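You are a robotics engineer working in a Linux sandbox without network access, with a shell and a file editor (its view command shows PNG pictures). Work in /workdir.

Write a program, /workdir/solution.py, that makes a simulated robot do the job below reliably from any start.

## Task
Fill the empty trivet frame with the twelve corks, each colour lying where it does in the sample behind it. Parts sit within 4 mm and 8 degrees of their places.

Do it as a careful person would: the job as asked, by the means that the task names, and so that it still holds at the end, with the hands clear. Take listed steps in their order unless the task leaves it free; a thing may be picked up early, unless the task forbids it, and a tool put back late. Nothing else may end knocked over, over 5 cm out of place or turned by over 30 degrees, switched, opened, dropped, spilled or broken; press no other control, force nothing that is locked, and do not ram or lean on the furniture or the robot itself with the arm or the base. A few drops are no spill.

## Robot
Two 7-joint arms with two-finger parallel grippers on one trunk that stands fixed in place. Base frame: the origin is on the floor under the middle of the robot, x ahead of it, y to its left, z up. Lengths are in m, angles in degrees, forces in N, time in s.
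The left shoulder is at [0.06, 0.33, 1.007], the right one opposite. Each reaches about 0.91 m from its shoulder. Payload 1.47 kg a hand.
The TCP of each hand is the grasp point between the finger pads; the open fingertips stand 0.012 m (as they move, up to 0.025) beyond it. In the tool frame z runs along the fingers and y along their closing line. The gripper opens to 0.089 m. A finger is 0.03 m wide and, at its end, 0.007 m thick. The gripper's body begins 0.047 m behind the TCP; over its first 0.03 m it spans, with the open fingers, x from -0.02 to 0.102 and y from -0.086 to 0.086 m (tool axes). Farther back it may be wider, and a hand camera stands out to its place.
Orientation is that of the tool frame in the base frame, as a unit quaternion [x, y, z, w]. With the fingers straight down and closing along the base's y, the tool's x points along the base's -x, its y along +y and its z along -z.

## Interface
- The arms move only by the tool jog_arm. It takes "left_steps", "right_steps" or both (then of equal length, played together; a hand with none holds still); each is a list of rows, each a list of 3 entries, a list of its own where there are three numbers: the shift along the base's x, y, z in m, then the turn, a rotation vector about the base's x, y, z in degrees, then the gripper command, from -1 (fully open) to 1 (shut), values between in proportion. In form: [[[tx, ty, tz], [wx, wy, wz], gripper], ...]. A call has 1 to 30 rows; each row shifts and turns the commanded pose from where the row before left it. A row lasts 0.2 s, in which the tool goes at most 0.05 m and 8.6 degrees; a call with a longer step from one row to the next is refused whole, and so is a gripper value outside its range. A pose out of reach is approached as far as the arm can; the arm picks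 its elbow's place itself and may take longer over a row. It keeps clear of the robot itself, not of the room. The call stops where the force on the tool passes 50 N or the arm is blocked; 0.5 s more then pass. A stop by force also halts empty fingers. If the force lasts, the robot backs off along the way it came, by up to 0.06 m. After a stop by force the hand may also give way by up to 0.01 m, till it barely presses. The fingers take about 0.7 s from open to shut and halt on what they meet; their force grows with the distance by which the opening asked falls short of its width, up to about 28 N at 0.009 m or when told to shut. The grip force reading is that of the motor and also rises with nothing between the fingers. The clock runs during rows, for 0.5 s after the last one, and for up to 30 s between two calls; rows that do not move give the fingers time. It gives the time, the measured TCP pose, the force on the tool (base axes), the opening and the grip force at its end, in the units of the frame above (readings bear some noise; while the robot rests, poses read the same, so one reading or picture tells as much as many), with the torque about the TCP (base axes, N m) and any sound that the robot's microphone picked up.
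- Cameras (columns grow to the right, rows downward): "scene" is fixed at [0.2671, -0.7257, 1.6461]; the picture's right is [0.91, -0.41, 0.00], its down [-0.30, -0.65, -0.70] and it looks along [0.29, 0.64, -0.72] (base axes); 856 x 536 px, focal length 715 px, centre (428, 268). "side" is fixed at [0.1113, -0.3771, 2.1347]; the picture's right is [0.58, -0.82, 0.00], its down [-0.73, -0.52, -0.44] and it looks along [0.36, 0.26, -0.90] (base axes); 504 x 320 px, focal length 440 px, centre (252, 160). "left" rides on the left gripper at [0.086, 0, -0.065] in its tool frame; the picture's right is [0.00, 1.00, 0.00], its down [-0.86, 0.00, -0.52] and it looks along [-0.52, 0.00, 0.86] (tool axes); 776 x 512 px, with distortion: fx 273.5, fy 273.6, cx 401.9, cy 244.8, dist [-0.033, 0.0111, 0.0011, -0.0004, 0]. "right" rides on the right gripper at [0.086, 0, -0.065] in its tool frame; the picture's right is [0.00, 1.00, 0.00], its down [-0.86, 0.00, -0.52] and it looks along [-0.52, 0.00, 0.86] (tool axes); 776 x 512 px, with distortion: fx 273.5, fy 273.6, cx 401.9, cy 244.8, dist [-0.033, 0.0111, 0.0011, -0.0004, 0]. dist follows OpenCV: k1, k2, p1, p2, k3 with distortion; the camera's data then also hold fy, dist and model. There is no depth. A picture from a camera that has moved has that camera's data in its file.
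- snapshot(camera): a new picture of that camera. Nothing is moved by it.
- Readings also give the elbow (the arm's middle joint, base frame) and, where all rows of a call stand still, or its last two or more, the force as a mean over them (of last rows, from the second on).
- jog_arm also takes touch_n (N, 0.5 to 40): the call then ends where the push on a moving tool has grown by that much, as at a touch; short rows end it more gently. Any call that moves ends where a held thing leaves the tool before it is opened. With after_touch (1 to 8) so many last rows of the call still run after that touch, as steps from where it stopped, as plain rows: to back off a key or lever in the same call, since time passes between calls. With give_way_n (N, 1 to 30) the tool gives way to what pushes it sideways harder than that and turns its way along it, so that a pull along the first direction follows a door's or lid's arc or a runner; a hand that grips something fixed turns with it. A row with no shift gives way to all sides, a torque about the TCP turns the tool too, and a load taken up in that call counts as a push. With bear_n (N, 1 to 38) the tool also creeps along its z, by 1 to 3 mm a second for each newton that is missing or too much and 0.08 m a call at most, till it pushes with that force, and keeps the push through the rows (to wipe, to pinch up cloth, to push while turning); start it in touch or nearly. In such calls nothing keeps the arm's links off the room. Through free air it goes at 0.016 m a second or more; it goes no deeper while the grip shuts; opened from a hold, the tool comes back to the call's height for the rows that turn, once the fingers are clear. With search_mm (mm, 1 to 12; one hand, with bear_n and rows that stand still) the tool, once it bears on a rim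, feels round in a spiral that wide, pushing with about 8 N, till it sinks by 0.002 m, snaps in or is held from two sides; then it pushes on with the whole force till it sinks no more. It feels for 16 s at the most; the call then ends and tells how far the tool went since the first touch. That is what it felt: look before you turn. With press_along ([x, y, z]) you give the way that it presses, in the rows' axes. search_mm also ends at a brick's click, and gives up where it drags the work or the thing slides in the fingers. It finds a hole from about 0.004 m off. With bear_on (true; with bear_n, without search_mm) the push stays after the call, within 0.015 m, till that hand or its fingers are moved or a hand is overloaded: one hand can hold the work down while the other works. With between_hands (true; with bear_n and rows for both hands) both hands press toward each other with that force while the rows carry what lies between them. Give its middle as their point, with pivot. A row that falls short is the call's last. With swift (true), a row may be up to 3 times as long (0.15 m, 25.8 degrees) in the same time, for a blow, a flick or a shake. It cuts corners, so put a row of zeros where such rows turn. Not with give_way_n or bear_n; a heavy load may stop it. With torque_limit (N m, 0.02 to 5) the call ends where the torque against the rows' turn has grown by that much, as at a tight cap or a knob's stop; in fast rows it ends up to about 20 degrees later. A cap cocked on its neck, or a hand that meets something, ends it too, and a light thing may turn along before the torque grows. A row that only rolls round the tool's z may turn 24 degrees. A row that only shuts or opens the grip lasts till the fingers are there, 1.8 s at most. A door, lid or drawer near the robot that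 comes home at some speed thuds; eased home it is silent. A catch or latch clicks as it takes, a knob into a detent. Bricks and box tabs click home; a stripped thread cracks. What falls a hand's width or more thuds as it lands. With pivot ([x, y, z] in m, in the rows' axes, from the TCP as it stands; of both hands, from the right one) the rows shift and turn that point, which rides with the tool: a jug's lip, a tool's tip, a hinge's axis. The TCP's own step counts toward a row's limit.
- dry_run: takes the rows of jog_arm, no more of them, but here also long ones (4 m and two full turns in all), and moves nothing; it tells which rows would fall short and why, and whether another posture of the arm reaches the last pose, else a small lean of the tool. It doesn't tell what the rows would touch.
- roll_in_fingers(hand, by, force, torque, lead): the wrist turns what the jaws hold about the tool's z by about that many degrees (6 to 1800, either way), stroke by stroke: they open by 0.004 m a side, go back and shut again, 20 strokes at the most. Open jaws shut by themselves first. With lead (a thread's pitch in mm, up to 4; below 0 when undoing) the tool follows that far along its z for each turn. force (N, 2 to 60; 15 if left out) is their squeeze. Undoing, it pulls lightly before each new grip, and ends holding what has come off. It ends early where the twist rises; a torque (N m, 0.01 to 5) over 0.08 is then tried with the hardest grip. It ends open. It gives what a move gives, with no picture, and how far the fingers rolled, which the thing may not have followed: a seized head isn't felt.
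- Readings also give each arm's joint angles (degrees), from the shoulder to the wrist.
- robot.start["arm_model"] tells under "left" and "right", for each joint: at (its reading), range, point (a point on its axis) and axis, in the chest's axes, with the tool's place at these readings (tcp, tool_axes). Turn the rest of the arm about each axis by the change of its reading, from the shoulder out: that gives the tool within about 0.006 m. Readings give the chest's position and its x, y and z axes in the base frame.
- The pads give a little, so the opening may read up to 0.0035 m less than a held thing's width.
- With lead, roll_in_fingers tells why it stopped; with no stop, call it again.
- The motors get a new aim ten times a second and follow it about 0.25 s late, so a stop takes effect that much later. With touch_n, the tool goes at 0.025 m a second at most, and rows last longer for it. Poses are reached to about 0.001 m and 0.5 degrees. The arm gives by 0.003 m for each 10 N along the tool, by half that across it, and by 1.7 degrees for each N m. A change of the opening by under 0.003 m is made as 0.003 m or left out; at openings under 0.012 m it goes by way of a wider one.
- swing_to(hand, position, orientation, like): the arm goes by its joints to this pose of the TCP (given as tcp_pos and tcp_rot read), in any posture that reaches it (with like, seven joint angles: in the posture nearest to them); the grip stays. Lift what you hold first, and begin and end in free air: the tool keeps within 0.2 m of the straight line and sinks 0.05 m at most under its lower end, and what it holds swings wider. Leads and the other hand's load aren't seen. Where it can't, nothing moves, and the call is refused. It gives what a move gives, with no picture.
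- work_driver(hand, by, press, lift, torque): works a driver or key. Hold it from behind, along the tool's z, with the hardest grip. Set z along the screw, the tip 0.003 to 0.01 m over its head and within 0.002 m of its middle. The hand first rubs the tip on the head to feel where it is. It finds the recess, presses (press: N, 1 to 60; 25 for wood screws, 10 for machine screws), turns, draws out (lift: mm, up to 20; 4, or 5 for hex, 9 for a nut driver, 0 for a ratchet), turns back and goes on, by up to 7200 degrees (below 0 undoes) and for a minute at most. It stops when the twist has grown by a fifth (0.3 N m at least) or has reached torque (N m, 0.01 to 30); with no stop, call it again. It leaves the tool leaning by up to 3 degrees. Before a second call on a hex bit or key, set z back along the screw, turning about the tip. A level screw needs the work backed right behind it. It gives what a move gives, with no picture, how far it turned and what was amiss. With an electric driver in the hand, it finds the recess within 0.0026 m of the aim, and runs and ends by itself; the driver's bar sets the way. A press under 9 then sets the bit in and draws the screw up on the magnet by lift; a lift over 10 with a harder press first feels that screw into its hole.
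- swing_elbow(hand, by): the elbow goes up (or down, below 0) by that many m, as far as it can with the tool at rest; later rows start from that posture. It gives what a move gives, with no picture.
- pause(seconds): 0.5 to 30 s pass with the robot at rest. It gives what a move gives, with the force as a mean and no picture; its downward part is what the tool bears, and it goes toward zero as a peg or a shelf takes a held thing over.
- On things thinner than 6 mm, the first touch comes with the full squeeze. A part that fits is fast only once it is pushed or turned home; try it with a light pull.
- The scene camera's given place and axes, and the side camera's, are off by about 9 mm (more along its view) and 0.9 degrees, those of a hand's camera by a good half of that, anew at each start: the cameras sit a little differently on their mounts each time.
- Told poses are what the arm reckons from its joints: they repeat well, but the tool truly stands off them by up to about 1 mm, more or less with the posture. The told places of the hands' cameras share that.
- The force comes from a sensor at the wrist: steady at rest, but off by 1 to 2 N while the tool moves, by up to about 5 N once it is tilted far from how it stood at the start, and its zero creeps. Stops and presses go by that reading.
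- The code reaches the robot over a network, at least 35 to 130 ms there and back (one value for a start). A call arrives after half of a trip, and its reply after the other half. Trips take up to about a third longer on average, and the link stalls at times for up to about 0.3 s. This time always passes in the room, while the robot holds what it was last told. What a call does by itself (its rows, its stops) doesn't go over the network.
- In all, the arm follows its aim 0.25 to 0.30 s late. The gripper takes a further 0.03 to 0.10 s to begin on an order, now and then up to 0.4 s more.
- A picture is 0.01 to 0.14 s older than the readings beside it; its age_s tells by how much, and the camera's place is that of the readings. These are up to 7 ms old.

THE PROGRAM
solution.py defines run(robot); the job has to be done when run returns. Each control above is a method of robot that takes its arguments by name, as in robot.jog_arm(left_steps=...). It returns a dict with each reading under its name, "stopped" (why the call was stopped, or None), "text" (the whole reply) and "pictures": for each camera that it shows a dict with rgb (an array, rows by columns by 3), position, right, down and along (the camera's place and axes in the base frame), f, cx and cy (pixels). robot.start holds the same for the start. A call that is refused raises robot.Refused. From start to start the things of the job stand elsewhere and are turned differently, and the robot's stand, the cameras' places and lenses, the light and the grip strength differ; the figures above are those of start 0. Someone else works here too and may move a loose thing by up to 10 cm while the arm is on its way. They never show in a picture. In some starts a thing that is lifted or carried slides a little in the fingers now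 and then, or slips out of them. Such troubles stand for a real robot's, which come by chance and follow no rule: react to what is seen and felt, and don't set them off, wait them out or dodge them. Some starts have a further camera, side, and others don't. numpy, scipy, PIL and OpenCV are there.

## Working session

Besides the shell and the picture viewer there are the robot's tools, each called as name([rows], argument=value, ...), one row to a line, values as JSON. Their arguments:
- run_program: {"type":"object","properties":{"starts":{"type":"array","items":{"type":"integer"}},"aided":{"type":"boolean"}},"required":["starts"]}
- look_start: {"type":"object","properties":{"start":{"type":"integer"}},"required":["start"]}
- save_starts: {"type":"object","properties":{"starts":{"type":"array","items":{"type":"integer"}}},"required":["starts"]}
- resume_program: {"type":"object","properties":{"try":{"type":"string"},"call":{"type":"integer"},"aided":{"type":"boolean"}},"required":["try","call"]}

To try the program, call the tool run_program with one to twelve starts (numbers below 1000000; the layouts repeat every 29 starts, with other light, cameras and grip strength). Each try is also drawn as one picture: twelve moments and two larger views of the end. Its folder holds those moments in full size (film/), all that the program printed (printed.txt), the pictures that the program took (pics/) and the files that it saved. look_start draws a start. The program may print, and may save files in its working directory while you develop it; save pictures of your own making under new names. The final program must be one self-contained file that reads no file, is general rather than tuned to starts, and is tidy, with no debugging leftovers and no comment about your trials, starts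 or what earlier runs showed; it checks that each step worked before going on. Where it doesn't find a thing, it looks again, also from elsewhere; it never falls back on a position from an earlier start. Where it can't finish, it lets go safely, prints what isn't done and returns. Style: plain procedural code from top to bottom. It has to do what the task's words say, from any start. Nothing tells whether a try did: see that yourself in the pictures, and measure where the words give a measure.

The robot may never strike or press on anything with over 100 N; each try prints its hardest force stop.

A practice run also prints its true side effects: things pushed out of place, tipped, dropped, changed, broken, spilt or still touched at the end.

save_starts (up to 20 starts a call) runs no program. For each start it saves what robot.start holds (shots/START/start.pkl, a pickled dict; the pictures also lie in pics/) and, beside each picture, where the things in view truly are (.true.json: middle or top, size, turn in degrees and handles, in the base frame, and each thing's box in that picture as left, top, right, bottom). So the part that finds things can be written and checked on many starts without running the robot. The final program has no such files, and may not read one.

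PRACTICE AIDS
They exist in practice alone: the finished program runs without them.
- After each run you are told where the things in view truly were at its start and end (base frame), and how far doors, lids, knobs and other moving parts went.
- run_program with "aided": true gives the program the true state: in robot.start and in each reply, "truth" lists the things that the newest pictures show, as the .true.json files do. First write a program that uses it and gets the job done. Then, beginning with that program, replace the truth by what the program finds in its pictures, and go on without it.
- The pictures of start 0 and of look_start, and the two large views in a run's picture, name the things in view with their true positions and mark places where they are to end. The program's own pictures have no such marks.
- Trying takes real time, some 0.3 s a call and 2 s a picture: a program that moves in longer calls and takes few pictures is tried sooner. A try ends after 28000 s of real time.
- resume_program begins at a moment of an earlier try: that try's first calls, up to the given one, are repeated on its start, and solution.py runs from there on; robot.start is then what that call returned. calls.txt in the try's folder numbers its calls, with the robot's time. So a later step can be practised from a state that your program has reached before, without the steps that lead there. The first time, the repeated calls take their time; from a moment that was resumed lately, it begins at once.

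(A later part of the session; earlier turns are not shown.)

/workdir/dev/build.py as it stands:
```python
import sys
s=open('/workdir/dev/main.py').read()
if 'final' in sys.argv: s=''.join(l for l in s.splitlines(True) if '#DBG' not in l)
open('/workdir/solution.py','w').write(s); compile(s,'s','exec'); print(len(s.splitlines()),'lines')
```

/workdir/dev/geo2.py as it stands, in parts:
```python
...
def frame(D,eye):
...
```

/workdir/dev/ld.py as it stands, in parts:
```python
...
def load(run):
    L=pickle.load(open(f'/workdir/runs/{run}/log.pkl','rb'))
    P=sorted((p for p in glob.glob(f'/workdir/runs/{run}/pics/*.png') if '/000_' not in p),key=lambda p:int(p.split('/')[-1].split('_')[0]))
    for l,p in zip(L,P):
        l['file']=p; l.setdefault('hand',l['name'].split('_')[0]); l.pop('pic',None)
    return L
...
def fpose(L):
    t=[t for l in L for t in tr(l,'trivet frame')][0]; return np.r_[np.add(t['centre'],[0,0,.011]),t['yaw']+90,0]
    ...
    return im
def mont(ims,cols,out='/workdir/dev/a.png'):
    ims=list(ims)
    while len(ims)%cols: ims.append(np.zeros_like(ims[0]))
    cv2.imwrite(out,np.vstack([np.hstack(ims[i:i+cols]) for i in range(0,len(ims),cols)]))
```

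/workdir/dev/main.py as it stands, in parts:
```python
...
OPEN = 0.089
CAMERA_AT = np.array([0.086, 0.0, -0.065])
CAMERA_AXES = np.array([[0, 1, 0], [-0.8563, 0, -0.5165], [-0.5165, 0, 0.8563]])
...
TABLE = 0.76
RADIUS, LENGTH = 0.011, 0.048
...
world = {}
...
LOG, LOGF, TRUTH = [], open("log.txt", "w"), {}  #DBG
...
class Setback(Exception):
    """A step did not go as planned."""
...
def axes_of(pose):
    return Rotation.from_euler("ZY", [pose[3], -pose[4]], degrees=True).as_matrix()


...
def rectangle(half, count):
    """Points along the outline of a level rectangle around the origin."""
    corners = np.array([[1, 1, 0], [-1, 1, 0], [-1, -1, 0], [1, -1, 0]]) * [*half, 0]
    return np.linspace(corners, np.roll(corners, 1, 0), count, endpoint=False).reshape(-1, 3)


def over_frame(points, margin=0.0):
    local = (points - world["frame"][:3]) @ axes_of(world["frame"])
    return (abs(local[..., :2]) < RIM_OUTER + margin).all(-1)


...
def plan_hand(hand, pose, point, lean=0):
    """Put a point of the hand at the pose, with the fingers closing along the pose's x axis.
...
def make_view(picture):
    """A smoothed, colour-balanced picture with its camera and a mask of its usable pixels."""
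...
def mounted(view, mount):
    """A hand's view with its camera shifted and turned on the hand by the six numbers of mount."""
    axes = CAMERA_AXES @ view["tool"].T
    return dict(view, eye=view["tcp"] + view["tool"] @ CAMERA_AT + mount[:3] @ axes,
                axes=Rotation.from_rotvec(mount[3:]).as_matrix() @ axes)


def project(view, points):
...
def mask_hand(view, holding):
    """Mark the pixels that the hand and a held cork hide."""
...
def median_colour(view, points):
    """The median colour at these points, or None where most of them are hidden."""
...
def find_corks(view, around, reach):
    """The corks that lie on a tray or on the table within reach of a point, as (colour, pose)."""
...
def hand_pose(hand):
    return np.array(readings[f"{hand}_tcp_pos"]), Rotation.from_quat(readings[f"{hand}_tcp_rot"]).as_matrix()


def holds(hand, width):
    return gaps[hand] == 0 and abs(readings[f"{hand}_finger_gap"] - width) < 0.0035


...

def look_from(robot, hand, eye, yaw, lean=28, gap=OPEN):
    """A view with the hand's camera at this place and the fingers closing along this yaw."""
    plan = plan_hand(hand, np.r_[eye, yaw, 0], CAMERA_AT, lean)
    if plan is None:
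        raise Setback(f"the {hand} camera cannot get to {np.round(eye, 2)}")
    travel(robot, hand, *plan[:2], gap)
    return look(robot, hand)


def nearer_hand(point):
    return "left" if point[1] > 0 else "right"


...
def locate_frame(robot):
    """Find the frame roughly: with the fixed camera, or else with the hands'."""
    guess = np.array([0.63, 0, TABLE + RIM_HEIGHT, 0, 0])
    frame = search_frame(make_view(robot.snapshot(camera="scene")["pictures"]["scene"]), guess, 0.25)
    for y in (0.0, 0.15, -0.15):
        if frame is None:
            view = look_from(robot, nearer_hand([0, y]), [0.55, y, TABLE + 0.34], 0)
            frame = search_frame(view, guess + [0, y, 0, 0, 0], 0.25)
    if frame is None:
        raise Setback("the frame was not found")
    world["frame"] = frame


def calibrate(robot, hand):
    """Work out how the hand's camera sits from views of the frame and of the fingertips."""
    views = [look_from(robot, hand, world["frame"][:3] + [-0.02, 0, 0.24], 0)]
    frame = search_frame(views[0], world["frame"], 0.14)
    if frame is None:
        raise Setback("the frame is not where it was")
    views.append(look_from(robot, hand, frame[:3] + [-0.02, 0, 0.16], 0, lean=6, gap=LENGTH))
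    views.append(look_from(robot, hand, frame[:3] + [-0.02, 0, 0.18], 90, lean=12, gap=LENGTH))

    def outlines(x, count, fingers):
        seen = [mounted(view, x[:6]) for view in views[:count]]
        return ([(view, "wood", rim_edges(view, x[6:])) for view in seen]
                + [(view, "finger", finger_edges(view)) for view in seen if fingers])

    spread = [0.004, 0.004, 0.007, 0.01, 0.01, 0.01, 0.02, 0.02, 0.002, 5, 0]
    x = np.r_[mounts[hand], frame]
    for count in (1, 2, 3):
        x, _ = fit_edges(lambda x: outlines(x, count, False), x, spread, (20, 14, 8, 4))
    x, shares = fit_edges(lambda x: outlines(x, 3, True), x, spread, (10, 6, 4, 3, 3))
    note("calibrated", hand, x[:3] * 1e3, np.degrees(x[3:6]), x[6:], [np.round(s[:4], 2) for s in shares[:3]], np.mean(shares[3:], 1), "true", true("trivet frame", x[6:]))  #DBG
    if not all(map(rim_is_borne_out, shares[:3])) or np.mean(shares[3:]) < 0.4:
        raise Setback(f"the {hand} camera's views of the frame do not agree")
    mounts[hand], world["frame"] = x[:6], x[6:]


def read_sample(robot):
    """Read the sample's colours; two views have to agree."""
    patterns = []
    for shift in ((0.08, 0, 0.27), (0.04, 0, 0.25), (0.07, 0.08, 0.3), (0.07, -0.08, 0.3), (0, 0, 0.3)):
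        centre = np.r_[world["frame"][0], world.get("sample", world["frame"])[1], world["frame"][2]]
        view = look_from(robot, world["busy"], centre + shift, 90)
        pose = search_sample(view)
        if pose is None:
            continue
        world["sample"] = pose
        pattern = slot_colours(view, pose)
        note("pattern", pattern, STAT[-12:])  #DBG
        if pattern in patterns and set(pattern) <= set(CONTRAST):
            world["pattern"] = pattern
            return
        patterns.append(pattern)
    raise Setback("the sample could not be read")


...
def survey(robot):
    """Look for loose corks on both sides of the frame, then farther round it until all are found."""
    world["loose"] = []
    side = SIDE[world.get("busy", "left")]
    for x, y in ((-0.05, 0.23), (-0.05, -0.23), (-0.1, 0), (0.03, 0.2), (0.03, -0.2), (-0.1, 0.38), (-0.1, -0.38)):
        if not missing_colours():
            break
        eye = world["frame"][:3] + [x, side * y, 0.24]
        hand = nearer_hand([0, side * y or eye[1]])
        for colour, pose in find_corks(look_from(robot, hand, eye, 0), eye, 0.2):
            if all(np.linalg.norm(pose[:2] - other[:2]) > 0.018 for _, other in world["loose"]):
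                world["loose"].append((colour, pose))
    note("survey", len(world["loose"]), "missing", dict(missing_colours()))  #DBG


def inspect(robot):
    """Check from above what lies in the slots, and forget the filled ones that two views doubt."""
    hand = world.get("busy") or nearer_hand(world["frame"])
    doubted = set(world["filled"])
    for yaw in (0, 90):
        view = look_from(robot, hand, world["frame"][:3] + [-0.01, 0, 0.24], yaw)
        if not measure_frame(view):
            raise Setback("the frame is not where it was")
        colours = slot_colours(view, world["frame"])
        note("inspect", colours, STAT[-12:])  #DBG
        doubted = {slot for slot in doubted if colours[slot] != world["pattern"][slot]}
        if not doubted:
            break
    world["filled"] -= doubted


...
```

```bash
cd /workdir; cut -c1-330 runs/008_start0/log.txt | head -40; ls runs/008_start0/pics | head -50
```

```text
   2.7 rest left [-16.8, -20.5, -6.1, 131.9, -2.4, 68.3, -111.7] None
   8.3 rest right [-16.4, -20.4, -6.4, 131.7, -2.5, 68.3, -111.6] None
   8.3 search_frame [ 0.697 -0.041  0.782  1.     0.   ] 0.79
  13.9    jog left [0.677 0.004 0.924] err [-0.2  1.1  0.1] gap 0.0888 F [-0.2, -0.2, 0.2] J [ 11  42  15  72  19  59 -77]  
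  13.9 look 0
  13.9 search_frame [ 0.699 -0.05   0.782  1.     0.   ] 0.96
  15.6    jog left [0.679 0.029 0.868] err [-0.  -0.2  0.9] gap 0.048 F [-0.1, -0.1, 0.1] J [ 21  48   5  63   2  66 -66]  
  15.6 look 1
  18.9    jog left [ 0.608 -0.05   0.881] err [-0.1  0.3 -1. ] gap 0.048 F [0.1, -0.2, 0.2] J [ 49  37 -16  84   3  50  35]  
  18.9 look 2
  18.9 calibrated left [ 3.1052 -1.9952 -4.7949] [-0.6281 -0.0751  0.0706] [ 0.6962 -0.0546  0.7825  2.4151  0.    ] [array([1., 1., 1., 1.]), array([0.81, 0.78, 0.94, 0.  ]), array([0.69, 1.  , 1.  , 1.  ])] [1.  0.9 1. ] true [0.697, -0.055, 0.771, 2.0, 0]
  21.1    jog left [ 0.528 -0.05   0.96 ] err [-0.2  0.6  0.7] gap 0.048 F [0.0, -0.3, 0.4] J [ 56  20 -17  96  -2  56  42]  
  25.0 rest left [-16.7, -20.4, -6.2, 131.7, -2.5, 68.4, -111.3] None
  28.7    jog right [ 0.676 -0.1    0.925] err [ 0.1  0.2 -0.3] gap 0.0888 F [-0.5, 0.5, 0.8] J [  4  35  11  81  24  61 -88]  
  28.7 look 3
  28.7 search_frame [ 0.6962 -0.0536  0.7825  1.4151  0.    ] 0.92
  30.4    jog right [ 0.676 -0.132  0.869] err [-0.1 -0.1  0.5] gap 0.048 F [-0.4, 0.0, 0.1] J [ 14  38   2  79   5  60 -76]  
  30.4 look 4
  33.7    jog right [ 0.606 -0.054  0.881] err [-0.7 -0.9 -0.1] gap 0.048 F [-0.6, 0.3, 0.6] J [ 43  26 -17 102   3  43  26]  
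  33.7 look 5
  33.7 calibrated right [ 2.1736 -0.2378  9.7818] [ 0.2149 -0.0405  0.1148] [ 0.6966 -0.0541  0.7832  2.2834  0.    ] [array([1., 1., 1., 1.]), array([0.72, 0.75, 0.  , 1.  ]), array([0.  , 1.  , 0.89, 0.86])] [0.8875 0.8875 1.    ] true [0.697, -0.055, 0.771, 2.0, 0]
  33.7 SETBACK the right camera's views of the frame do not agree
  35.8    jog right [ 0.525 -0.054  0.96 ] err [-0.3  0.6 -0.3] gap 0.048 F [-0.5, -0.1, -0.2] J [ 50   7 -17 113  -6  50  36]  
  39.5 rest right [-16.9, -20.0, -6.0, 131.4, -2.4, 68.7, -111.7] None
  39.5 search_frame [ 0.697 -0.041  0.782  1.     0.   ] 0.79
  44.0    jog right [ 0.677 -0.086  0.924] err [0.3 0.2 0.1] gap 0.0883 F [-0.4, 0.7, 0.6] J [  5  36  12  80  23  59 -87]  
  44.0 look 6
  44.0 search_frame [ 0.694 -0.054  0.782  2.     0.   ] 0.94
  45.7    jog right [ 0.674 -0.133  0.868] err [ 0.3 -0.7 -0.2] gap 0.0484 F [-0.5, 0.2, 0.9] J [ 14  38   3  80   5  60 -76]  
  45.7 look 7
  48.9    jog right [ 0.603 -0.054  0.881] err [ 0.  -0.2 -0.2] gap 0.0484 F [-0.6, -0.1, 0.0] J [ 43  25 -16 102   2  43  28]  
  48.9 look 8
  48.9 calibrated right [ 2.0851 -0.6502 10.1924] [ 0.4781 -0.0781  0.1569] [ 0.6967 -0.0547  0.7825  2.3249  0.    ] [array([1., 1., 1., 1.]), array([0.72, 0.75, 0.  , 1.  ]), array([0.  , 1.  , 0.89, 0.83])] [0.8875 0.8875 1.    ] true [0.697, -0.055, 0.771, 2.0, 0]
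  48.9 SETBACK the right camera's views of the frame do not agree
  51.1    jog right [ 0.523 -0.054  0.96 ] err [-0.3  0.7  0.6] gap 0.0489 F [-0.1, 0.1, 0.0] J [ 49   7 -16 113  -6  50  36]  
  54.8 rest right [-16.6, -20.2, -6.5, 131.5, -2.3, 68.7, -111.7] None
  54.8 search_frame [ 0.698 -0.04   0.782  2.     0.   ] 0.81
  59.3    jog right [ 0.678 -0.085  0.924] err [0.4 0.3 0.4] gap 0.0888 F [0.3, 0.3, 0.7] J [  5  36  12  79  23  60 -86]  
  59.3 look 9
  59.3 search_frame [ 0.696 -0.054  0.782  2.     0.   ] 0.98
000_left.json
000_left.png
000_right.json
000_right.png
000_scene.json
000_scene.png
000_side.json
000_side.png
004_scene.json
004_scene.png
007_left.json
007_left.png
009_left.json
009_left.png
011_left.json
011_left.png
017_right.json
017_right.png
020_right.json
020_right.png
022_right.json
022_right.png
026_scene.json
026_scene.png
028_right.json
028_right.png
031_right.json
031_right.png
033_right.json
033_right.png
037_scene.json
037_scene.png
039_right.json
039_right.png
042_right.json
042_right.png
044_right.json
044_right.png
048_scene.json
048_scene.png
050_right.json
050_right.png
053_right.json
053_right.png
055_right.json
055_right.png
```

```bash
cd /workdir; cat > dev/L.py <<'E'
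"""load logged views with the current program's functions"""
import sys,pickle,glob,json,os,importlib.util
import numpy as np,cv2
from scipy.spatial.transform import Rotation
os.makedirs('/tmp/w',exist_ok=True); _c=os.getcwd(); os.chdir('/tmp/w')
spec=importlib.util.spec_from_file_location('M','/workdir/dev/main.py'); M=importlib.util.module_from_spec(spec); spec.loader.exec_module(M); os.chdir(_c)
M.note=lambda *a:None
np.set_printoptions(precision=3,suppress=True,linewidth=220)
def load(run):
    L=pickle.load(open(f'/workdir/runs/{run}/log.pkl','rb'))
    P=sorted((p for p in glob.glob(f'/workdir/runs/{run}/pics/*.png') if '/000_' not in p and '_scene' not in p and '_side' not in p),key=lambda p:int(p.split('/')[-1].split('_')[0]))
    for l,p in zip(L,P): l['file']=p
    return L
def view(l,mount=None):
    pic=json.load(open(l['file'][:-3]+'json')); pic['rgb']=cv2.imread(l['file'])[...,::-1]; h=l['hand']; r=l['read']
    v=M.mounted(dict(M.make_view(pic),tcp=np.array(r[h+'_tcp_pos']),tool=Rotation.from_quat(r[h+'_tcp_rot']).as_matrix(),gap=r[h+'_finger_gap']),l['mount'] if mount is None else mount); M.mask_hand(v,l['holding'])
    M.world.clear(); M.world.update(pickle.loads(pickle.dumps(l['world']))); M.TRUTH['t']=l['truth']; return v
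def tr(l,name): return [t for t in l['truth'] or [] if t['name'].endswith(name)]
def draw(v,edges=(),pts=(),mask=False,sc=1,text=''):
    im=np.clip(v['rgb'],0,255)[...,::-1].astype('uint8').copy()
    if mask: im[...,1]=np.where(v['free']>0,im[...,1],np.minimum(255,im[...,1].astype(int)+40))
    im=cv2.resize(im,None,fx=sc,fy=sc,interpolation=cv2.INTER_CUBIC)
    for p in [e[...,0,:] for e in edges]+list(pts):
        for u in M.project(v,np.array(p)).reshape(-1,2):
            if abs(u).max()<3000: cv2.circle(im,tuple(np.round((u+.5)*sc-.5).astype(int)),1,(255,255,0),-1)
    cv2.putText(im,str(text),(5,20),0,0.6,(0,255,255),2)
    return im
def mont(ims,cols,out='/workdir/dev/a.png'):
    ims=list(ims)
    while len(ims)%cols: ims.append(np.zeros_like(ims[0]))
    cv2.imwrite(out,np.vstack([np.hstack(ims[i:i+cols]) for i in range(0,len(ims),cols)]))
if __name__=='__main__':
    cols,sc=int(sys.argv[1]),float(sys.argv[2]); ims=[];C={}
    for f in sys.argv[3:]:
        r,ns=f.split(':')
        if r not in C: C[r]=load(r)
        for n in ns.split(','):
            v=view(C[r][int(n)]); ims.append(draw(v,sc=sc,text=r+':'+n))
    mont(ims,cols)
E
python dev/L.py 3 0.8 008_start0:0,1,2,3,4,5
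```

```text
(no output)
```

View /workdir/dev/a.png

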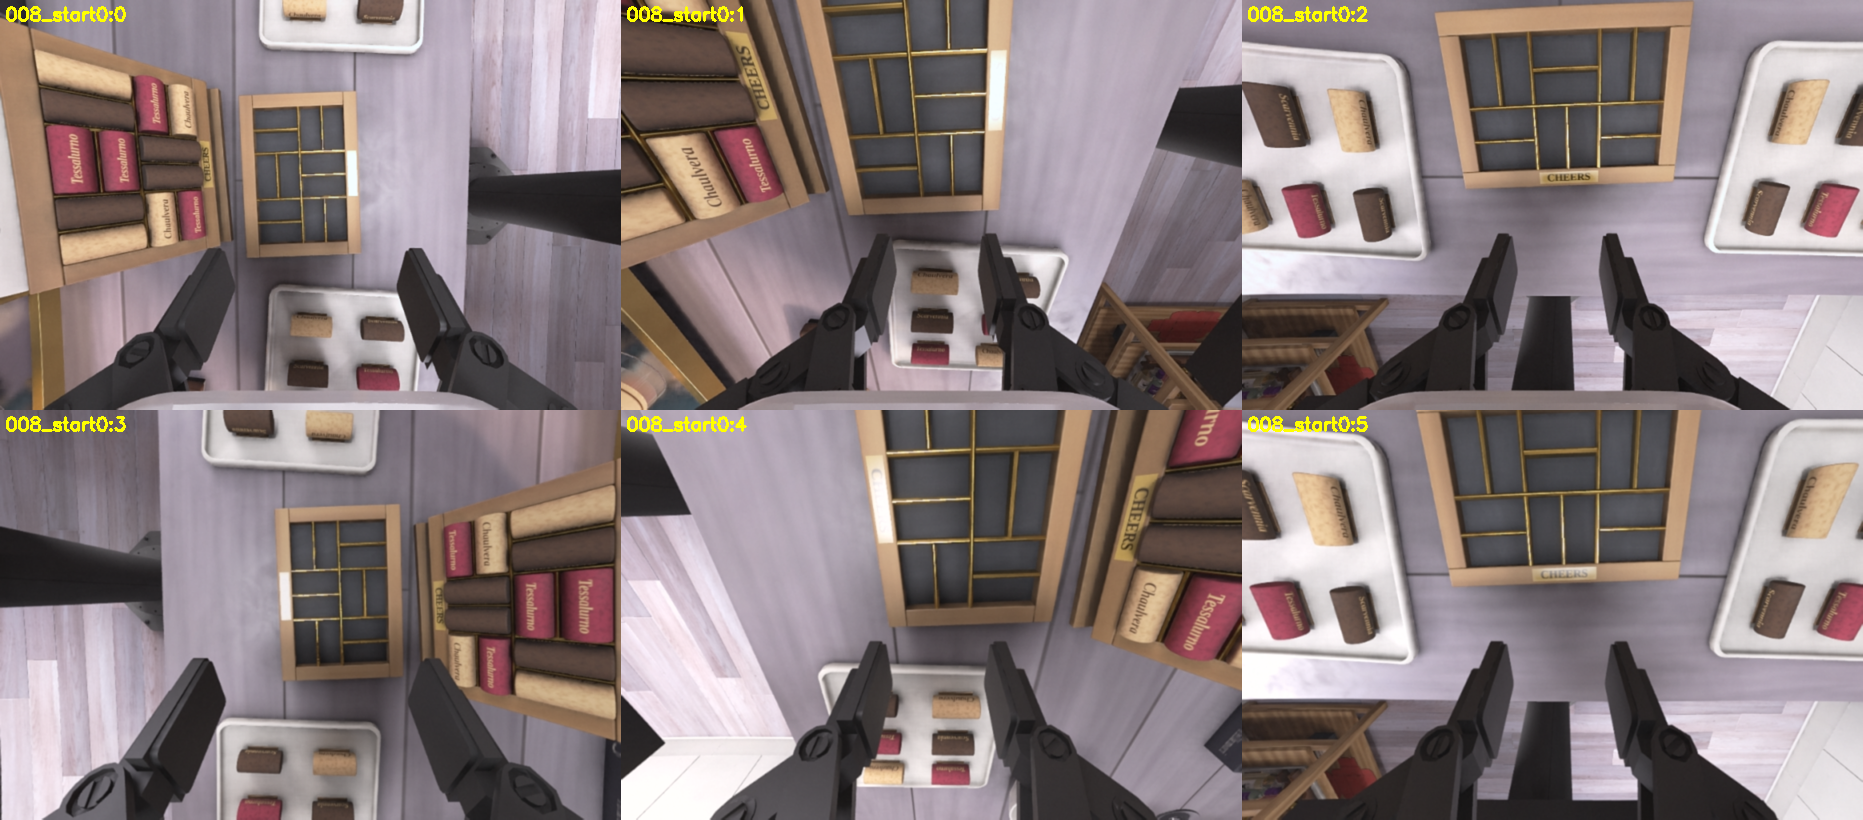

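```bash
cd /workdir; python - <<'E'
s=open('dev/main.py').read()
def rep(a,b):
    global s
    assert s.count(a)==1,(a,s.count(a)); s=s.replace(a,b)
rep('''def look_from(robot, hand, eye, yaw, lean=28, gap=OPEN):
    """A view with the hand's camera at this place and the fingers closing along this yaw."""
    plan = plan_hand(hand, np.r_[eye, yaw, 0], CAMERA_AT, lean)
    if plan is None:
        raise Setback(f"the {hand} camera cannot get to {np.round(eye, 2)}")
''','''def look_at(robot, hand, target, distance, yaw, lean=22, gap=OPEN):
    """A view that has the target just above the fingers, which close along this yaw."""
    sight = CAMERA_AT + distance * (CAMERA_AXES[2] - 0.15 * CAMERA_AXES[1])
    plan = plan_hand(hand, np.r_[target[:3], yaw, 0], sight, lean)
    if plan is None:
        raise Setback(f"the {hand} camera cannot get above {np.round(target[:2], 2)}")
''')
rep('''look_from(robot, nearer_hand([0, y]), [0.55, y, TABLE + 0.34], 0)''','''look_at(robot, nearer_hand([0, y]), [0.55, y, TABLE], 0.34, 0)''')
rep('''[look_from(robot, hand, world["frame"][:3] + [-0.02, 0, 0.24], 0)]''','''[look_at(robot, hand, world["frame"] - [0.02, 0, 0, 0, 0], 0.24, 0)]''')
rep('''look_from(robot, hand, frame[:3] + [-0.02, 0, 0.16], 0, lean=6, gap=LENGTH)''','''look_at(robot, hand, frame - [0.02, 0, 0, 0, 0], 0.175, 0, lean=6, gap=LENGTH)''')
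rep('''look_from(robot, hand, frame[:3] + [-0.02, 0, 0.18], 90, lean=12, gap=LENGTH)''','''look_at(robot, hand, frame - [0.02, 0, 0, 0, 0], 0.175, 90, lean=20, gap=LENGTH)''')
rep('''    for shift in ((0.08, 0, 0.27), (0.04, 0, 0.25), (0.07, 0.08, 0.3), (0.07, -0.08, 0.3), (0, 0, 0.3)):
        centre = np.r_[world["frame"][0], world.get("sample", world["frame"])[1], world["frame"][2]]
        view = look_from(robot, world["busy"], centre + shift, 90)
''','''    for ahead, distance, yaw in ((0.04, 0.28, 90), (0.02, 0.26, 0), (0.06, 0.3, 90), (0.04, 0.32, 0)):
        target = world["frame"][0] + ahead, world.get("sample", world["frame"])[1], world["frame"][2]
        view = look_at(robot, world["busy"], target, distance, yaw, lean=30)
''')
rep('''        eye = world["frame"][:3] + [x, side * y, 0.24]
        hand = nearer_hand([0, side * y or eye[1]])
        for colour, pose in find_corks(look_from(robot, hand, eye, 0), eye, 0.2):
''','''        target = world["frame"][:3] + [x, side * y, 0]
        hand = nearer_hand([0, side * y or target[1]])
        for colour, pose in find_corks(look_at(robot, hand, target, 0.24, 0), target, 0.2):
''')
rep('''look_from(robot, hand, world["frame"][:3] + [-0.01, 0, 0.24], yaw)''','''look_at(robot, hand, world["frame"], 0.24, yaw)''')
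open('dev/main.py','w').write(s)
E
python dev/build.py
```

```text
800 lines
```

run_program(starts=[0], aided=true)

```text
start 0: the program crashed; ended at 49 s after 27 calls; force stops 0; side effects: none; picture: runs/009_start0/film.png
truly, at the start (base frame, m): trivet frame middle [0.697, -0.055, 0.771], turned -88.0 degrees; wine-stained cork middle [0.607, -0.307, 0.776], turned -91.0 degrees; pale cork middle [0.609, 0.252, 0.776], turned -94.0 degrees; dark cork middle [0.691, -0.309, 0.776], turned -91.0 degrees; dark cork middle [0.601, 0.128, 0.776], turned -94.0 degrees; pale cork middle [0.685, 0.123, 0.776], turned -94.0 degrees; wine-stained cork middle [0.692, 0.247, 0.776], turned -94.0 degrees; pale cork middle [0.606, -0.369, 0.776], turned -91.0 degrees; dark cork middle [0.609, -0.245, 0.776], turned -91.0 degrees; wine-stained cork middle [0.605, 0.19, 0.776], turned -94.0 degrees; wine-stained cork middle [0.689, -0.371, 0.776], turned -91.0 degrees; dark cork middle [0.689, 0.185, 0.776], turned -94.0 degrees; pale cork middle [0.692, -0.247, 0.776], turned -91.0 degrees; cork tray middle [0.647, 0.188, 0.766], turned -94.0 degrees
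truly, at the end (base frame, m): trivet frame middle [0.697, -0.055, 0.771], turned -88.0 degrees; wine-stained cork middle [0.607, -0.307, 0.776], turned -91.0 degrees; pale cork middle [0.609, 0.252, 0.776], turned -94.0 degrees; dark cork middle [0.691, -0.309, 0.776], turned -91.0 degrees; dark cork middle [0.601, 0.128, 0.776], turned -94.0 degrees; pale cork middle [0.685, 0.123, 0.776], turned -94.0 degrees; wine-stained cork middle [0.692, 0.247, 0.776], turned -94.0 degrees; pale cork middle [0.606, -0.369, 0.776], turned -91.0 degrees; dark cork middle [0.609, -0.245, 0.776], turned -91.0 degrees; wine-stained cork middle [0.605, 0.19, 0.776], turned -94.0 degrees; wine-stained cork middle [0.689, -0.371, 0.776], turned -91.0 degrees; dark cork middle [0.689, 0.185, 0.776], turned -94.0 degrees; pale cork middle [0.692, -0.247, 0.776], turned -91.0 degrees; cork tray middle [0.649, -0.308, 0.766], turned -91.0 degrees; cork tray middle [0.647, 0.188, 0.766], turned -94.0 degrees
truly, parts that move: middle table drawer slides from 0 (shut) to 330 (open) mm: 0 at the start, 0 to 0 on the way, 0 at the end
Traceback (most recent call last):
  File "solution.py", line 790, in run
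    work(robot)
    ~~~~^^^^^^^
  File "solution.py", line 766, in work
    read_sample(robot)
    ~~~~~~~~~~~^^^^^^^
  File "solution.py", line 583, in read_sample
    view = look_at(robot, world["busy"], target, distance, yaw, lean=30)
                          ~~~~~^^^^^^^^
KeyError: 'busy'
```

```bash
cd /workdir; cut -c1-330 runs/009_start0/log.txt | head -40; cat runs/009_start0/calls.txt | cut -c1-150 | tail -12
```

```text
   1.9 rest left [-16.8, -20.3, -6.2, 131.6, -2.3, 68.5, -111.9] None
   7.5 rest right [-16.7, -20.1, -6.1, 131.4, -2.5, 68.7, -111.4] None
   7.5 search_frame [ 0.698 -0.04   0.782  2.     0.   ] 0.79
  12.4    jog left [0.678 0.013 0.932] err [ 0.3 -0.2 -0.7] gap 0.0888 F [0.3, -0.2, 0.2] J [ 12  42  15  67  12  63 -72]  
  12.4 look 0
  12.4 search_frame [ 0.698 -0.05   0.782  2.     0.   ] 0.98
  14.1    jog left [ 0.678 -0.018  0.877] err [ 0.4  0.2 -0.5] gap 0.048 F [-0.1, -0.2, 0.1] J [ 23  54   8  52   0  70 -62]  
  14.1 look 1
  17.3    jog left [ 0.627 -0.05   0.868] err [-0.4  0.4 -0.2] gap 0.048 F [0.2, -0.1, 0.1] J [ 52  38 -19  89  -1  39  39]  
  17.3 look 2
  17.3 calibrated left [ 3.2476 -1.9827 -4.8143] [-0.6506 -0.036  -0.008 ] [ 0.6966 -0.0546  0.7824  2.3661  0.    ] [array([1., 1., 1., 1.]), array([0.89, 0.81, 0.61, 1.  ]), array([1.  , 0.78, 1.  , 1.  ])] [1.     0.6375 1.    ] true [0.697, -0.055, 0.771, 2.0, 0]
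  19.4    jog left [ 0.547 -0.05   0.96 ] err [-0.8  0.4  0.6] gap 0.048 F [0.0, -0.2, 0.1] J [ 61  19 -22 101  -9  46  46]  
  23.3 rest left [-16.8, -20.5, -6.2, 131.9, -2.2, 68.3, -111.7] None
  27.1    jog right [ 0.677 -0.108  0.933] err [ 0.6 -0.1  0.4] gap 0.0888 F [-0.5, 0.8, 0.5] J [  5  35  12  79  17  62 -83]  
  27.1 look 3
  27.1 search_frame [ 0.6966 -0.0516  0.7824  1.3661  0.    ] 0.92
  28.8    jog right [ 0.677 -0.08   0.878] err [ 0.1  0.7 -0.6] gap 0.048 F [-0.3, 0.2, 0.5] J [ 17  42   5  72   2  64 -70]  
  28.8 look 4
  32.0    jog right [ 0.626 -0.052  0.869] err [-0.4 -0.8 -0.3] gap 0.048 F [-1.0, -0.3, -0.1] J [ 46  27 -20 106  -1  30  31]  
  32.0 look 5
  32.0 calibrated right [ 2.4023 -0.2096  9.7688] [0.189  0.0566 0.0775] [ 0.6968 -0.0539  0.783   2.2107  0.    ] [array([1., 1., 1., 1.]), array([0.92, 0.75, 1.  , 0.56]), array([1., 1., 1., 1.])] [1.     0.7375 1.    ] true [0.697, -0.055, 0.771, 2.0, 0]
  33.8    jog right [ 0.658 -0.054  0.964] err [1.2 0.5 0.5] gap 0.0883 F [-0.4, 0.1, -0.2] J [ 50  22 -25 102  -9  32  35]  
  33.8 look 6
  33.8 sample [ 0.8928 -0.0279  0.836   5.     52.    ] 2.05 true [0.854, -0.062, 0.831, 4.0, 0]
  33.8 pattern ['hidden', 'hidden', 'hidden', 'hidden', 'pale', 'pale', 'hidden', 'hidden', 'wine', 'wine', 'wine', 'pale'] [(0.136, 0.071, 1.85), (0.136, 0.071, 1.8), (0.193, 0.236, 1.29), (0.177, 0.226, 1.15), (0.182, 0.231, 1.18), (0.105, 0.075, 0.91)]
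  37.6    jog right [ 0.717 -0.104  0.944] err [-0.5 -0.4 -0.5] gap 0.0883 F [-0.6, 0.6, 0.7] J [  2  44  13  64  22  68 -86]  
  37.6 look 7
  37.6 sample [ 0.9798  0.0001  0.836  -1.     52.    ] 1.38 true [0.854, -0.062, 0.831, 4.0, 0]
  37.6 pattern ['hidden', 'hidden', 'hidden', 'hidden', 'none', 'none', 'hidden', 'hidden', 'none', 'pale', 'none', 'none'] [(0.136, 0.071, 1.85), (0.136, 0.071, 1.8), (0.193, 0.236, 1.29), (0.177, 0.226, 1.15), (0.182, 0.231, 1.18), (0.105, 0.075, 0.91), (0.01, 0.012, 1.91), (0.012, 0.013, 1.7), (0.004, 0.013, 1.02), (0.133, 0.
  41.4    jog right [0.676 0.    0.985] err [0.  0.2 1.2] gap 0.0883 F [-0.4, -0.3, 0.1] J [ 51  29 -24  88  -6  39  36]  
  41.4 look 8
  41.4 sample [ 0.9228 -0.0349  0.836   2.     52.    ] 2.09 true [0.854, -0.062, 0.831, 4.0, 0]
  41.4 pattern ['hidden', 'hidden', 'hidden', 'hidden', 'pale', 'pale', 'hidden', 'hidden', 'pale', 'wine', 'wine', 'pale'] [(0.01, 0.012, 1.91), (0.012, 0.013, 1.7), (0.004, 0.013, 1.02), (0.133, 0.078, 1.08), (0.012, 0.013, 1.32), (0.012, 0.013, 1.58), (0.148, 0.086, 1.39), (0.13, 0.066, 1.75), (0.153, 0.084, 1.37), (0.188, 0.
  45.1    jog right [ 0.737 -0.141  0.995] err [ 0.1  0.3 -1. ] gap 0.0883 F [-0.4, 0.4, 0.5] J [ -2  48  13  52  26  78 -88]  
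  45.1 look 9
  45.1 sample [ 0.8348 -0.0629  0.836   4.     52.    ] 0.51 true [0.854, -0.062, 0.831, 4.0, 0]
  45.1 pattern ['wine', 'wine', 'dark', 'pale', 'pale', 'wine', 'dark', 'pale', 'wine', 'pale', 'dark', 'dark'] [(0.179, 0.231, 0.96), (0.177, 0.227, 0.91), (0.101, 0.071, 0.67), (0.127, 0.06, 1.5), (0.121, 0.055, 1.5), (0.17, 0.217, 0.86), (0.1, 0.073, 0.68), (0.124, 0.053, 1.56), (0.181, 0.224, 0.82), (0.129, 0.064, 1.39), (0.
  45.1 SETBACK the sample could not be read
  48.8 rest right [-18.4, -20.4, -4.8, 131.7, -1.7, 68.4, -112.1] None
  48.8 search_frame [ 0.698 -0.047  0.782  2.     0.   ] 0.79
16 32.0 s jog_arm
17 32.0 s snapshot
18 33.8 s jog_arm
19 33.9 s snapshot
20 37.6 s jog_arm
21 37.6 s snapshot
22 41.4 s jog_arm
23 41.4 s snapshot
24 45.1 s jog_arm
25 45.2 s snapshot
26 48.8 s swing_to
27 48.9 s snapshot
```

```bash
cd /workdir; python dev/L.py 2 0.9 009_start0:6,7,8,9; grep pattern runs/009_start0/log.txt | tail -1
```

```text
  45.1 pattern ['wine', 'wine', 'dark', 'pale', 'pale', 'wine', 'dark', 'pale', 'wine', 'pale', 'dark', 'dark'] [(0.179, 0.231, 0.96), (0.177, 0.227, 0.91), (0.101, 0.071, 0.67), (0.127, 0.06, 1.5), (0.121, 0.055, 1.5), (0.17, 0.217, 0.86), (0.1, 0.073, 0.68), (0.124, 0.053, 1.56), (0.181, 0.224, 0.82), (0.129, 0.064, 1.39), (0.101, 0.072, 0.67), (0.1, 0.072, 0.68)]
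```

View /workdir/dev/a.png

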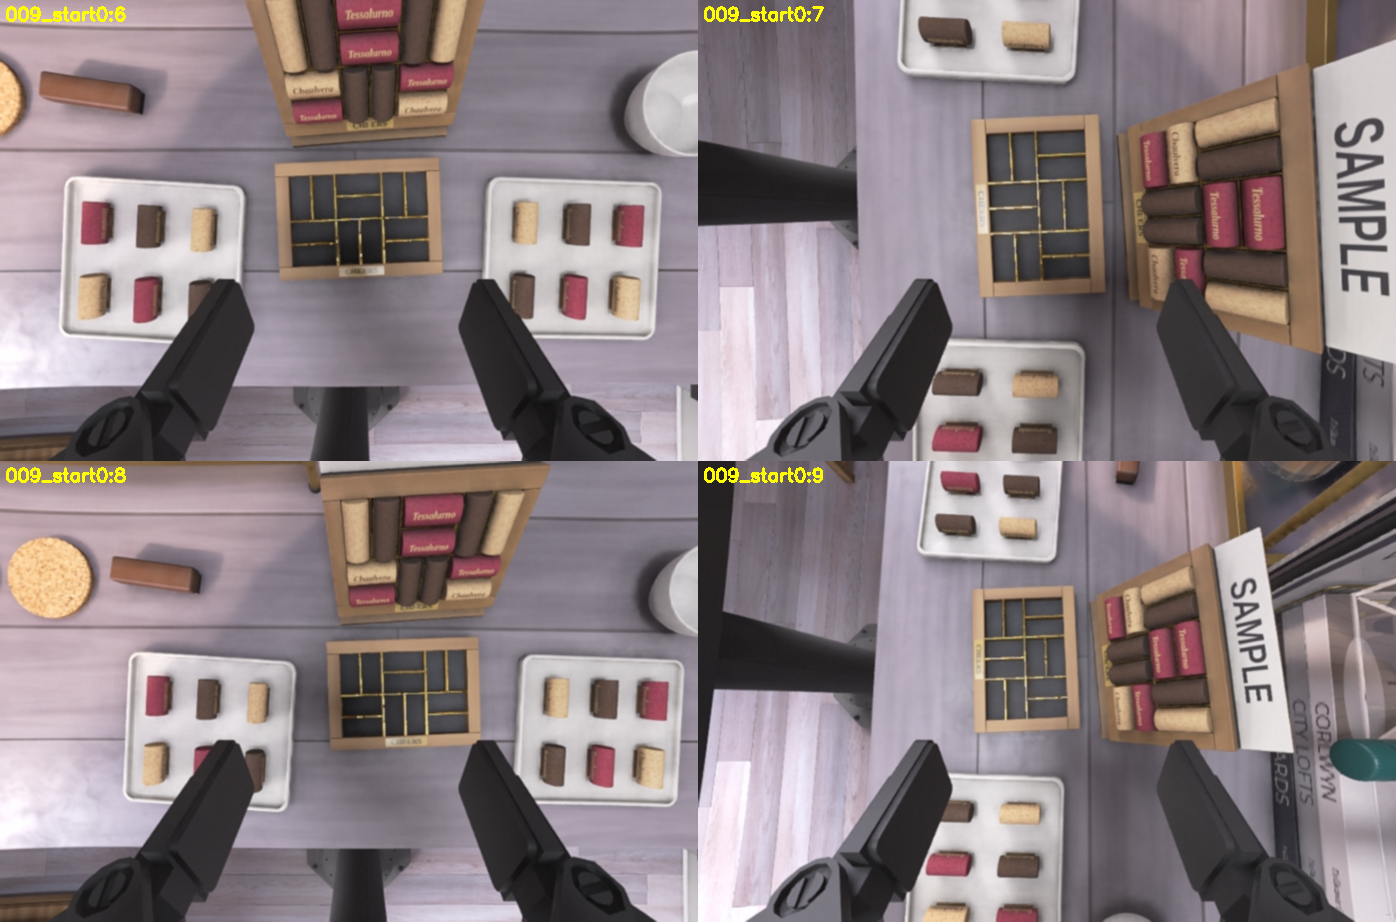

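```bash
cd /workdir; ls runs; cat > dev/c1.py <<'E'
import sys; sys.path.insert(0,'dev')
from L import *
import ld
rows=[]
for run in ['006_start0']+['007_start%d'%k for k in (1,2,3,5,8,14,15,17)]:
    Lg=ld.load(run); fr=ld.fpose(Lg)
    for l in Lg[::2]:
        l['mount']=np.zeros(6); l['holding']=l['read'][l['hand']+'_finger_gap']<0.05; l['world']={'frame':fr}
        v=view(l)
        med=np.median(v['rgb'][::4,::4].sum(-1)); 
        for t in tr(l,' cork'):
            p=np.r_[t['centre'],t['yaw']+90,0]
            if p[2]>0.79 or np.linalg.norm(p[:3]-v['eye'])>0.33: continue
            axis,_,top=M.axes_of(p).T
            pts=p[:3]+np.linspace(-.012,.012,7)[:,None,None]*axis+0.011*(top+(v['eye']-p[:3])/np.linalg.norm(v['eye']-p[:3]))/2+np.linspace(-.003,.003,3)[:,None]*np.cross(axis,top)
            c=M.median_colour(v,pts)
            if c is None: continue
            rim=M.median_colour(v,fr[:3]+M.rectangle(M.RIM_OUTER-0.005,12)@M.axes_of(fr).T)
            rows.append((run,t['name'].split()[0][:4],bool(M.over_frame(p[:3])),c,med,rim,np.linalg.norm(p[:3]-v['eye'])))
pickle.dump(rows,open('dev/col.pkl','wb')); print(len(rows))
E
python dev/c1.py; python -c "import matplotlib; print(matplotlib.__version__)"
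```

```text
003_start0
004_start0
005_start0
005_start1
005_start10
005_start12
005_start14
005_start15
005_start16
005_start17
005_start5
005_start8
006_start0
007_start1
007_start14
007_start15
007_start17
007_start2
007_start3
007_start5
007_start8
008_start0
009_start0
953Traceback (most recent call last):
  File "<string>", line 1, in <module>
    import matplotlib; print(matplotlib.__version__)
    ^^^^^^^^^^^^^^^^^
ModuleNotFoundError: No module named 'matplotlib'
```

```bash
cd /workdir; cat > dev/c2.py <<'E'
import pickle,numpy as np
np.set_printoptions(precision=3,suppress=True,linewidth=220)
R=pickle.load(open('dev/col.pkl','rb'))
def q(a): return np.percentile(a,[1,5,50,95,99]) if len(a) else None
for name,f in dict(warmth=lambda r:(r[3][0]-r[3][2])/(r[3].sum()+30),redness=lambda r:(r[3][0]-r[3][1])/(r[3].sum()+30),yellow=lambda r:(r[3][1]-r[3][2])/(r[3].sum()+30),hue=lambda r:(r[3][0]-r[3][1])/(r[3][0]-r[3][2]),sum=lambda r:r[3].sum(),bymed=lambda r:r[3].sum()/r[4],byrim=lambda r:r[3].sum()/r[5].sum() if r[5] is not None else np.nan).items():
    print(name)
    for inf in (False,True):
        for c in ('pale','dark','wine'):
            a=np.array([f(r) for r in R if r[1]==c and r[2]==inf]); a=a[~np.isnan(a)]
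            print('  ',c,'frame' if inf else 'tray ',len(a),q(a))
for run in sorted({r[0] for r in R}):
    print(run,[ (c,np.median([r[3] for r in R if r[0]==run and r[1]==c],0).round()) for c in ('pale','dark','wine')],np.median([r[5] for r in R if r[0]==run and r[5] is not None],0).round())
E
python dev/c2.py
```

```text
warmth
   pale tray  158 [-0.003  0.035  0.127  0.149  0.154]
   dark tray  188 [-0.016  0.005  0.1    0.124  0.13 ]
   wine tray  90 [0.006 0.138 0.185 0.221 0.229]
   pale frame 151 [0.049 0.072 0.133 0.144 0.152]
   dark frame 117 [0.089 0.093 0.105 0.124 0.13 ]
   wine frame 249 [0.154 0.17  0.192 0.218 0.223]
redness
   pale tray  158 [-0.001  0.016  0.06   0.078  0.081]
   dark tray  188 [-0.005  0.004  0.069  0.084  0.088]
   wine tray  90 [0.013 0.133 0.232 0.255 0.262]
   pale frame 151 [0.009 0.02  0.064 0.076 0.079]
   dark frame 117 [0.061 0.063 0.073 0.082 0.086]
   wine frame 249 [0.19  0.218 0.236 0.256 0.263]
yellow
   pale tray  158 [-0.008  0.022  0.067  0.076  0.078]
   dark tray  188 [-0.01   0.002  0.031  0.046  0.057]
   wine tray  90 [-0.065 -0.056 -0.045 -0.013  0.031]
   pale frame 151 [0.036 0.051 0.068 0.077 0.079]
   dark frame 117 [0.017 0.022 0.032 0.044 0.054]
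   wine frame 249 [-0.063 -0.055 -0.045 -0.035 -0.016]
hue
   pale tray  158 [-0.693  0.323  0.478  0.549  0.699]
   dark tray  188 [-0.297  0.525  0.683  0.793  0.96 ]
   wine tray  90 [0.705 1.113 1.244 1.317 1.506]
   pale frame 151 [0.161 0.297 0.473 0.543 0.562]
   dark frame 117 [0.573 0.631 0.689 0.763 0.811]
   wine frame 249 [1.073 1.164 1.233 1.308 1.408]
sum
   pale tray  158 [261.134 305.605 501.795 649.312 712.338]
   dark tray  188 [118.776 142.738 240.721 634.871 732.574]
   wine tray  90 [153.419 168.122 261.642 404.737 709.074]
   pale frame 151 [275.105 343.806 506.308 659.595 715.844]
   dark frame 117 [153.703 167.726 216.586 304.916 350.778]
   wine frame 249 [164.171 197.931 286.585 380.518 434.649]
bymed
   pale tray  158 [0.654 0.764 1.219 1.643 1.712]
   dark tray  188 [0.291 0.355 0.566 1.49  1.748]
   wine tray  90 [0.346 0.405 0.599 0.948 1.716]
   pale frame 151 [0.676 0.935 1.32  1.623 1.731]
   dark frame 117 [0.455 0.465 0.571 0.778 0.827]
   wine frame 249 [0.441 0.534 0.766 1.089 1.222]
byrim
   pale tray  68 [0.709 0.785 1.229 1.629 1.807]
   dark tray  80 [0.386 0.448 0.605 1.776 1.966]
   wine tray  9 [0.552 0.562 0.762 1.697 1.72 ]
   pale frame 138 [0.641 0.925 1.21  1.57  1.647]
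   dark frame 116 [0.351 0.418 0.515 0.681 0.724]
   wine frame 242 [0.406 0.511 0.685 0.845 0.91 ]
006_start0 [('pale', array([183., 149., 118.], dtype=float32)), ('dark', array([83., 66., 59.], dtype=float32)), ('wine', array([133.,  61.,  76.], dtype=float32))] [149. 131. 108.]
007_start1 [('pale', array([213., 179., 137.], dtype=float32)), ('dark', array([99., 80., 70.], dtype=float32)), ('wine', array([142.,  68.,  82.], dtype=float32))] [175. 146. 113.]
007_start14 [('pale', array([210., 171., 137.], dtype=float32)), ('dark', array([95., 75., 69.], dtype=float32)), ('wine', array([147.,  70.,  86.], dtype=float32))] [148. 113.  96.]
007_start15 [('pale', array([203., 176., 137.], dtype=float32)), ('dark', array([96., 77., 67.], dtype=float32)), ('wine', array([132.,  61.,  76.], dtype=float32))] [179. 140. 111.]
007_start17 [('pale', array([229., 195., 161.], dtype=float32)), ('dark', array([102.,  81.,  68.], dtype=float32)), ('wine', array([148.,  68.,  82.], dtype=float32))] [166. 146. 129.]
007_start2 [('pale', array([215., 194., 153.], dtype=float32)), ('dark', array([118.,  96.,  81.], dtype=float32)), ('wine', array([160.,  75.,  90.], dtype=float32))] [197. 163. 124.]
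007_start3 [('pale', array([195., 159., 123.], dtype=float32)), ('dark', array([81., 65., 60.], dtype=float32)), ('wine', array([137.,  64.,  77.], dtype=float32))] [169. 132. 106.]
007_start5 [('pale', array([200., 167., 130.], dtype=float32)), ('dark', array([86., 69., 61.], dtype=float32)), ('wine', array([125.,  60.,  73.], dtype=float32))] [154. 129. 100.]
007_start8 [('pale', array([174., 143., 110.], dtype=float32)), ('dark', array([83., 66., 57.], dtype=float32)), ('wine', array([135.,  62.,  75.], dtype=float32))] [152. 126. 107.]
```

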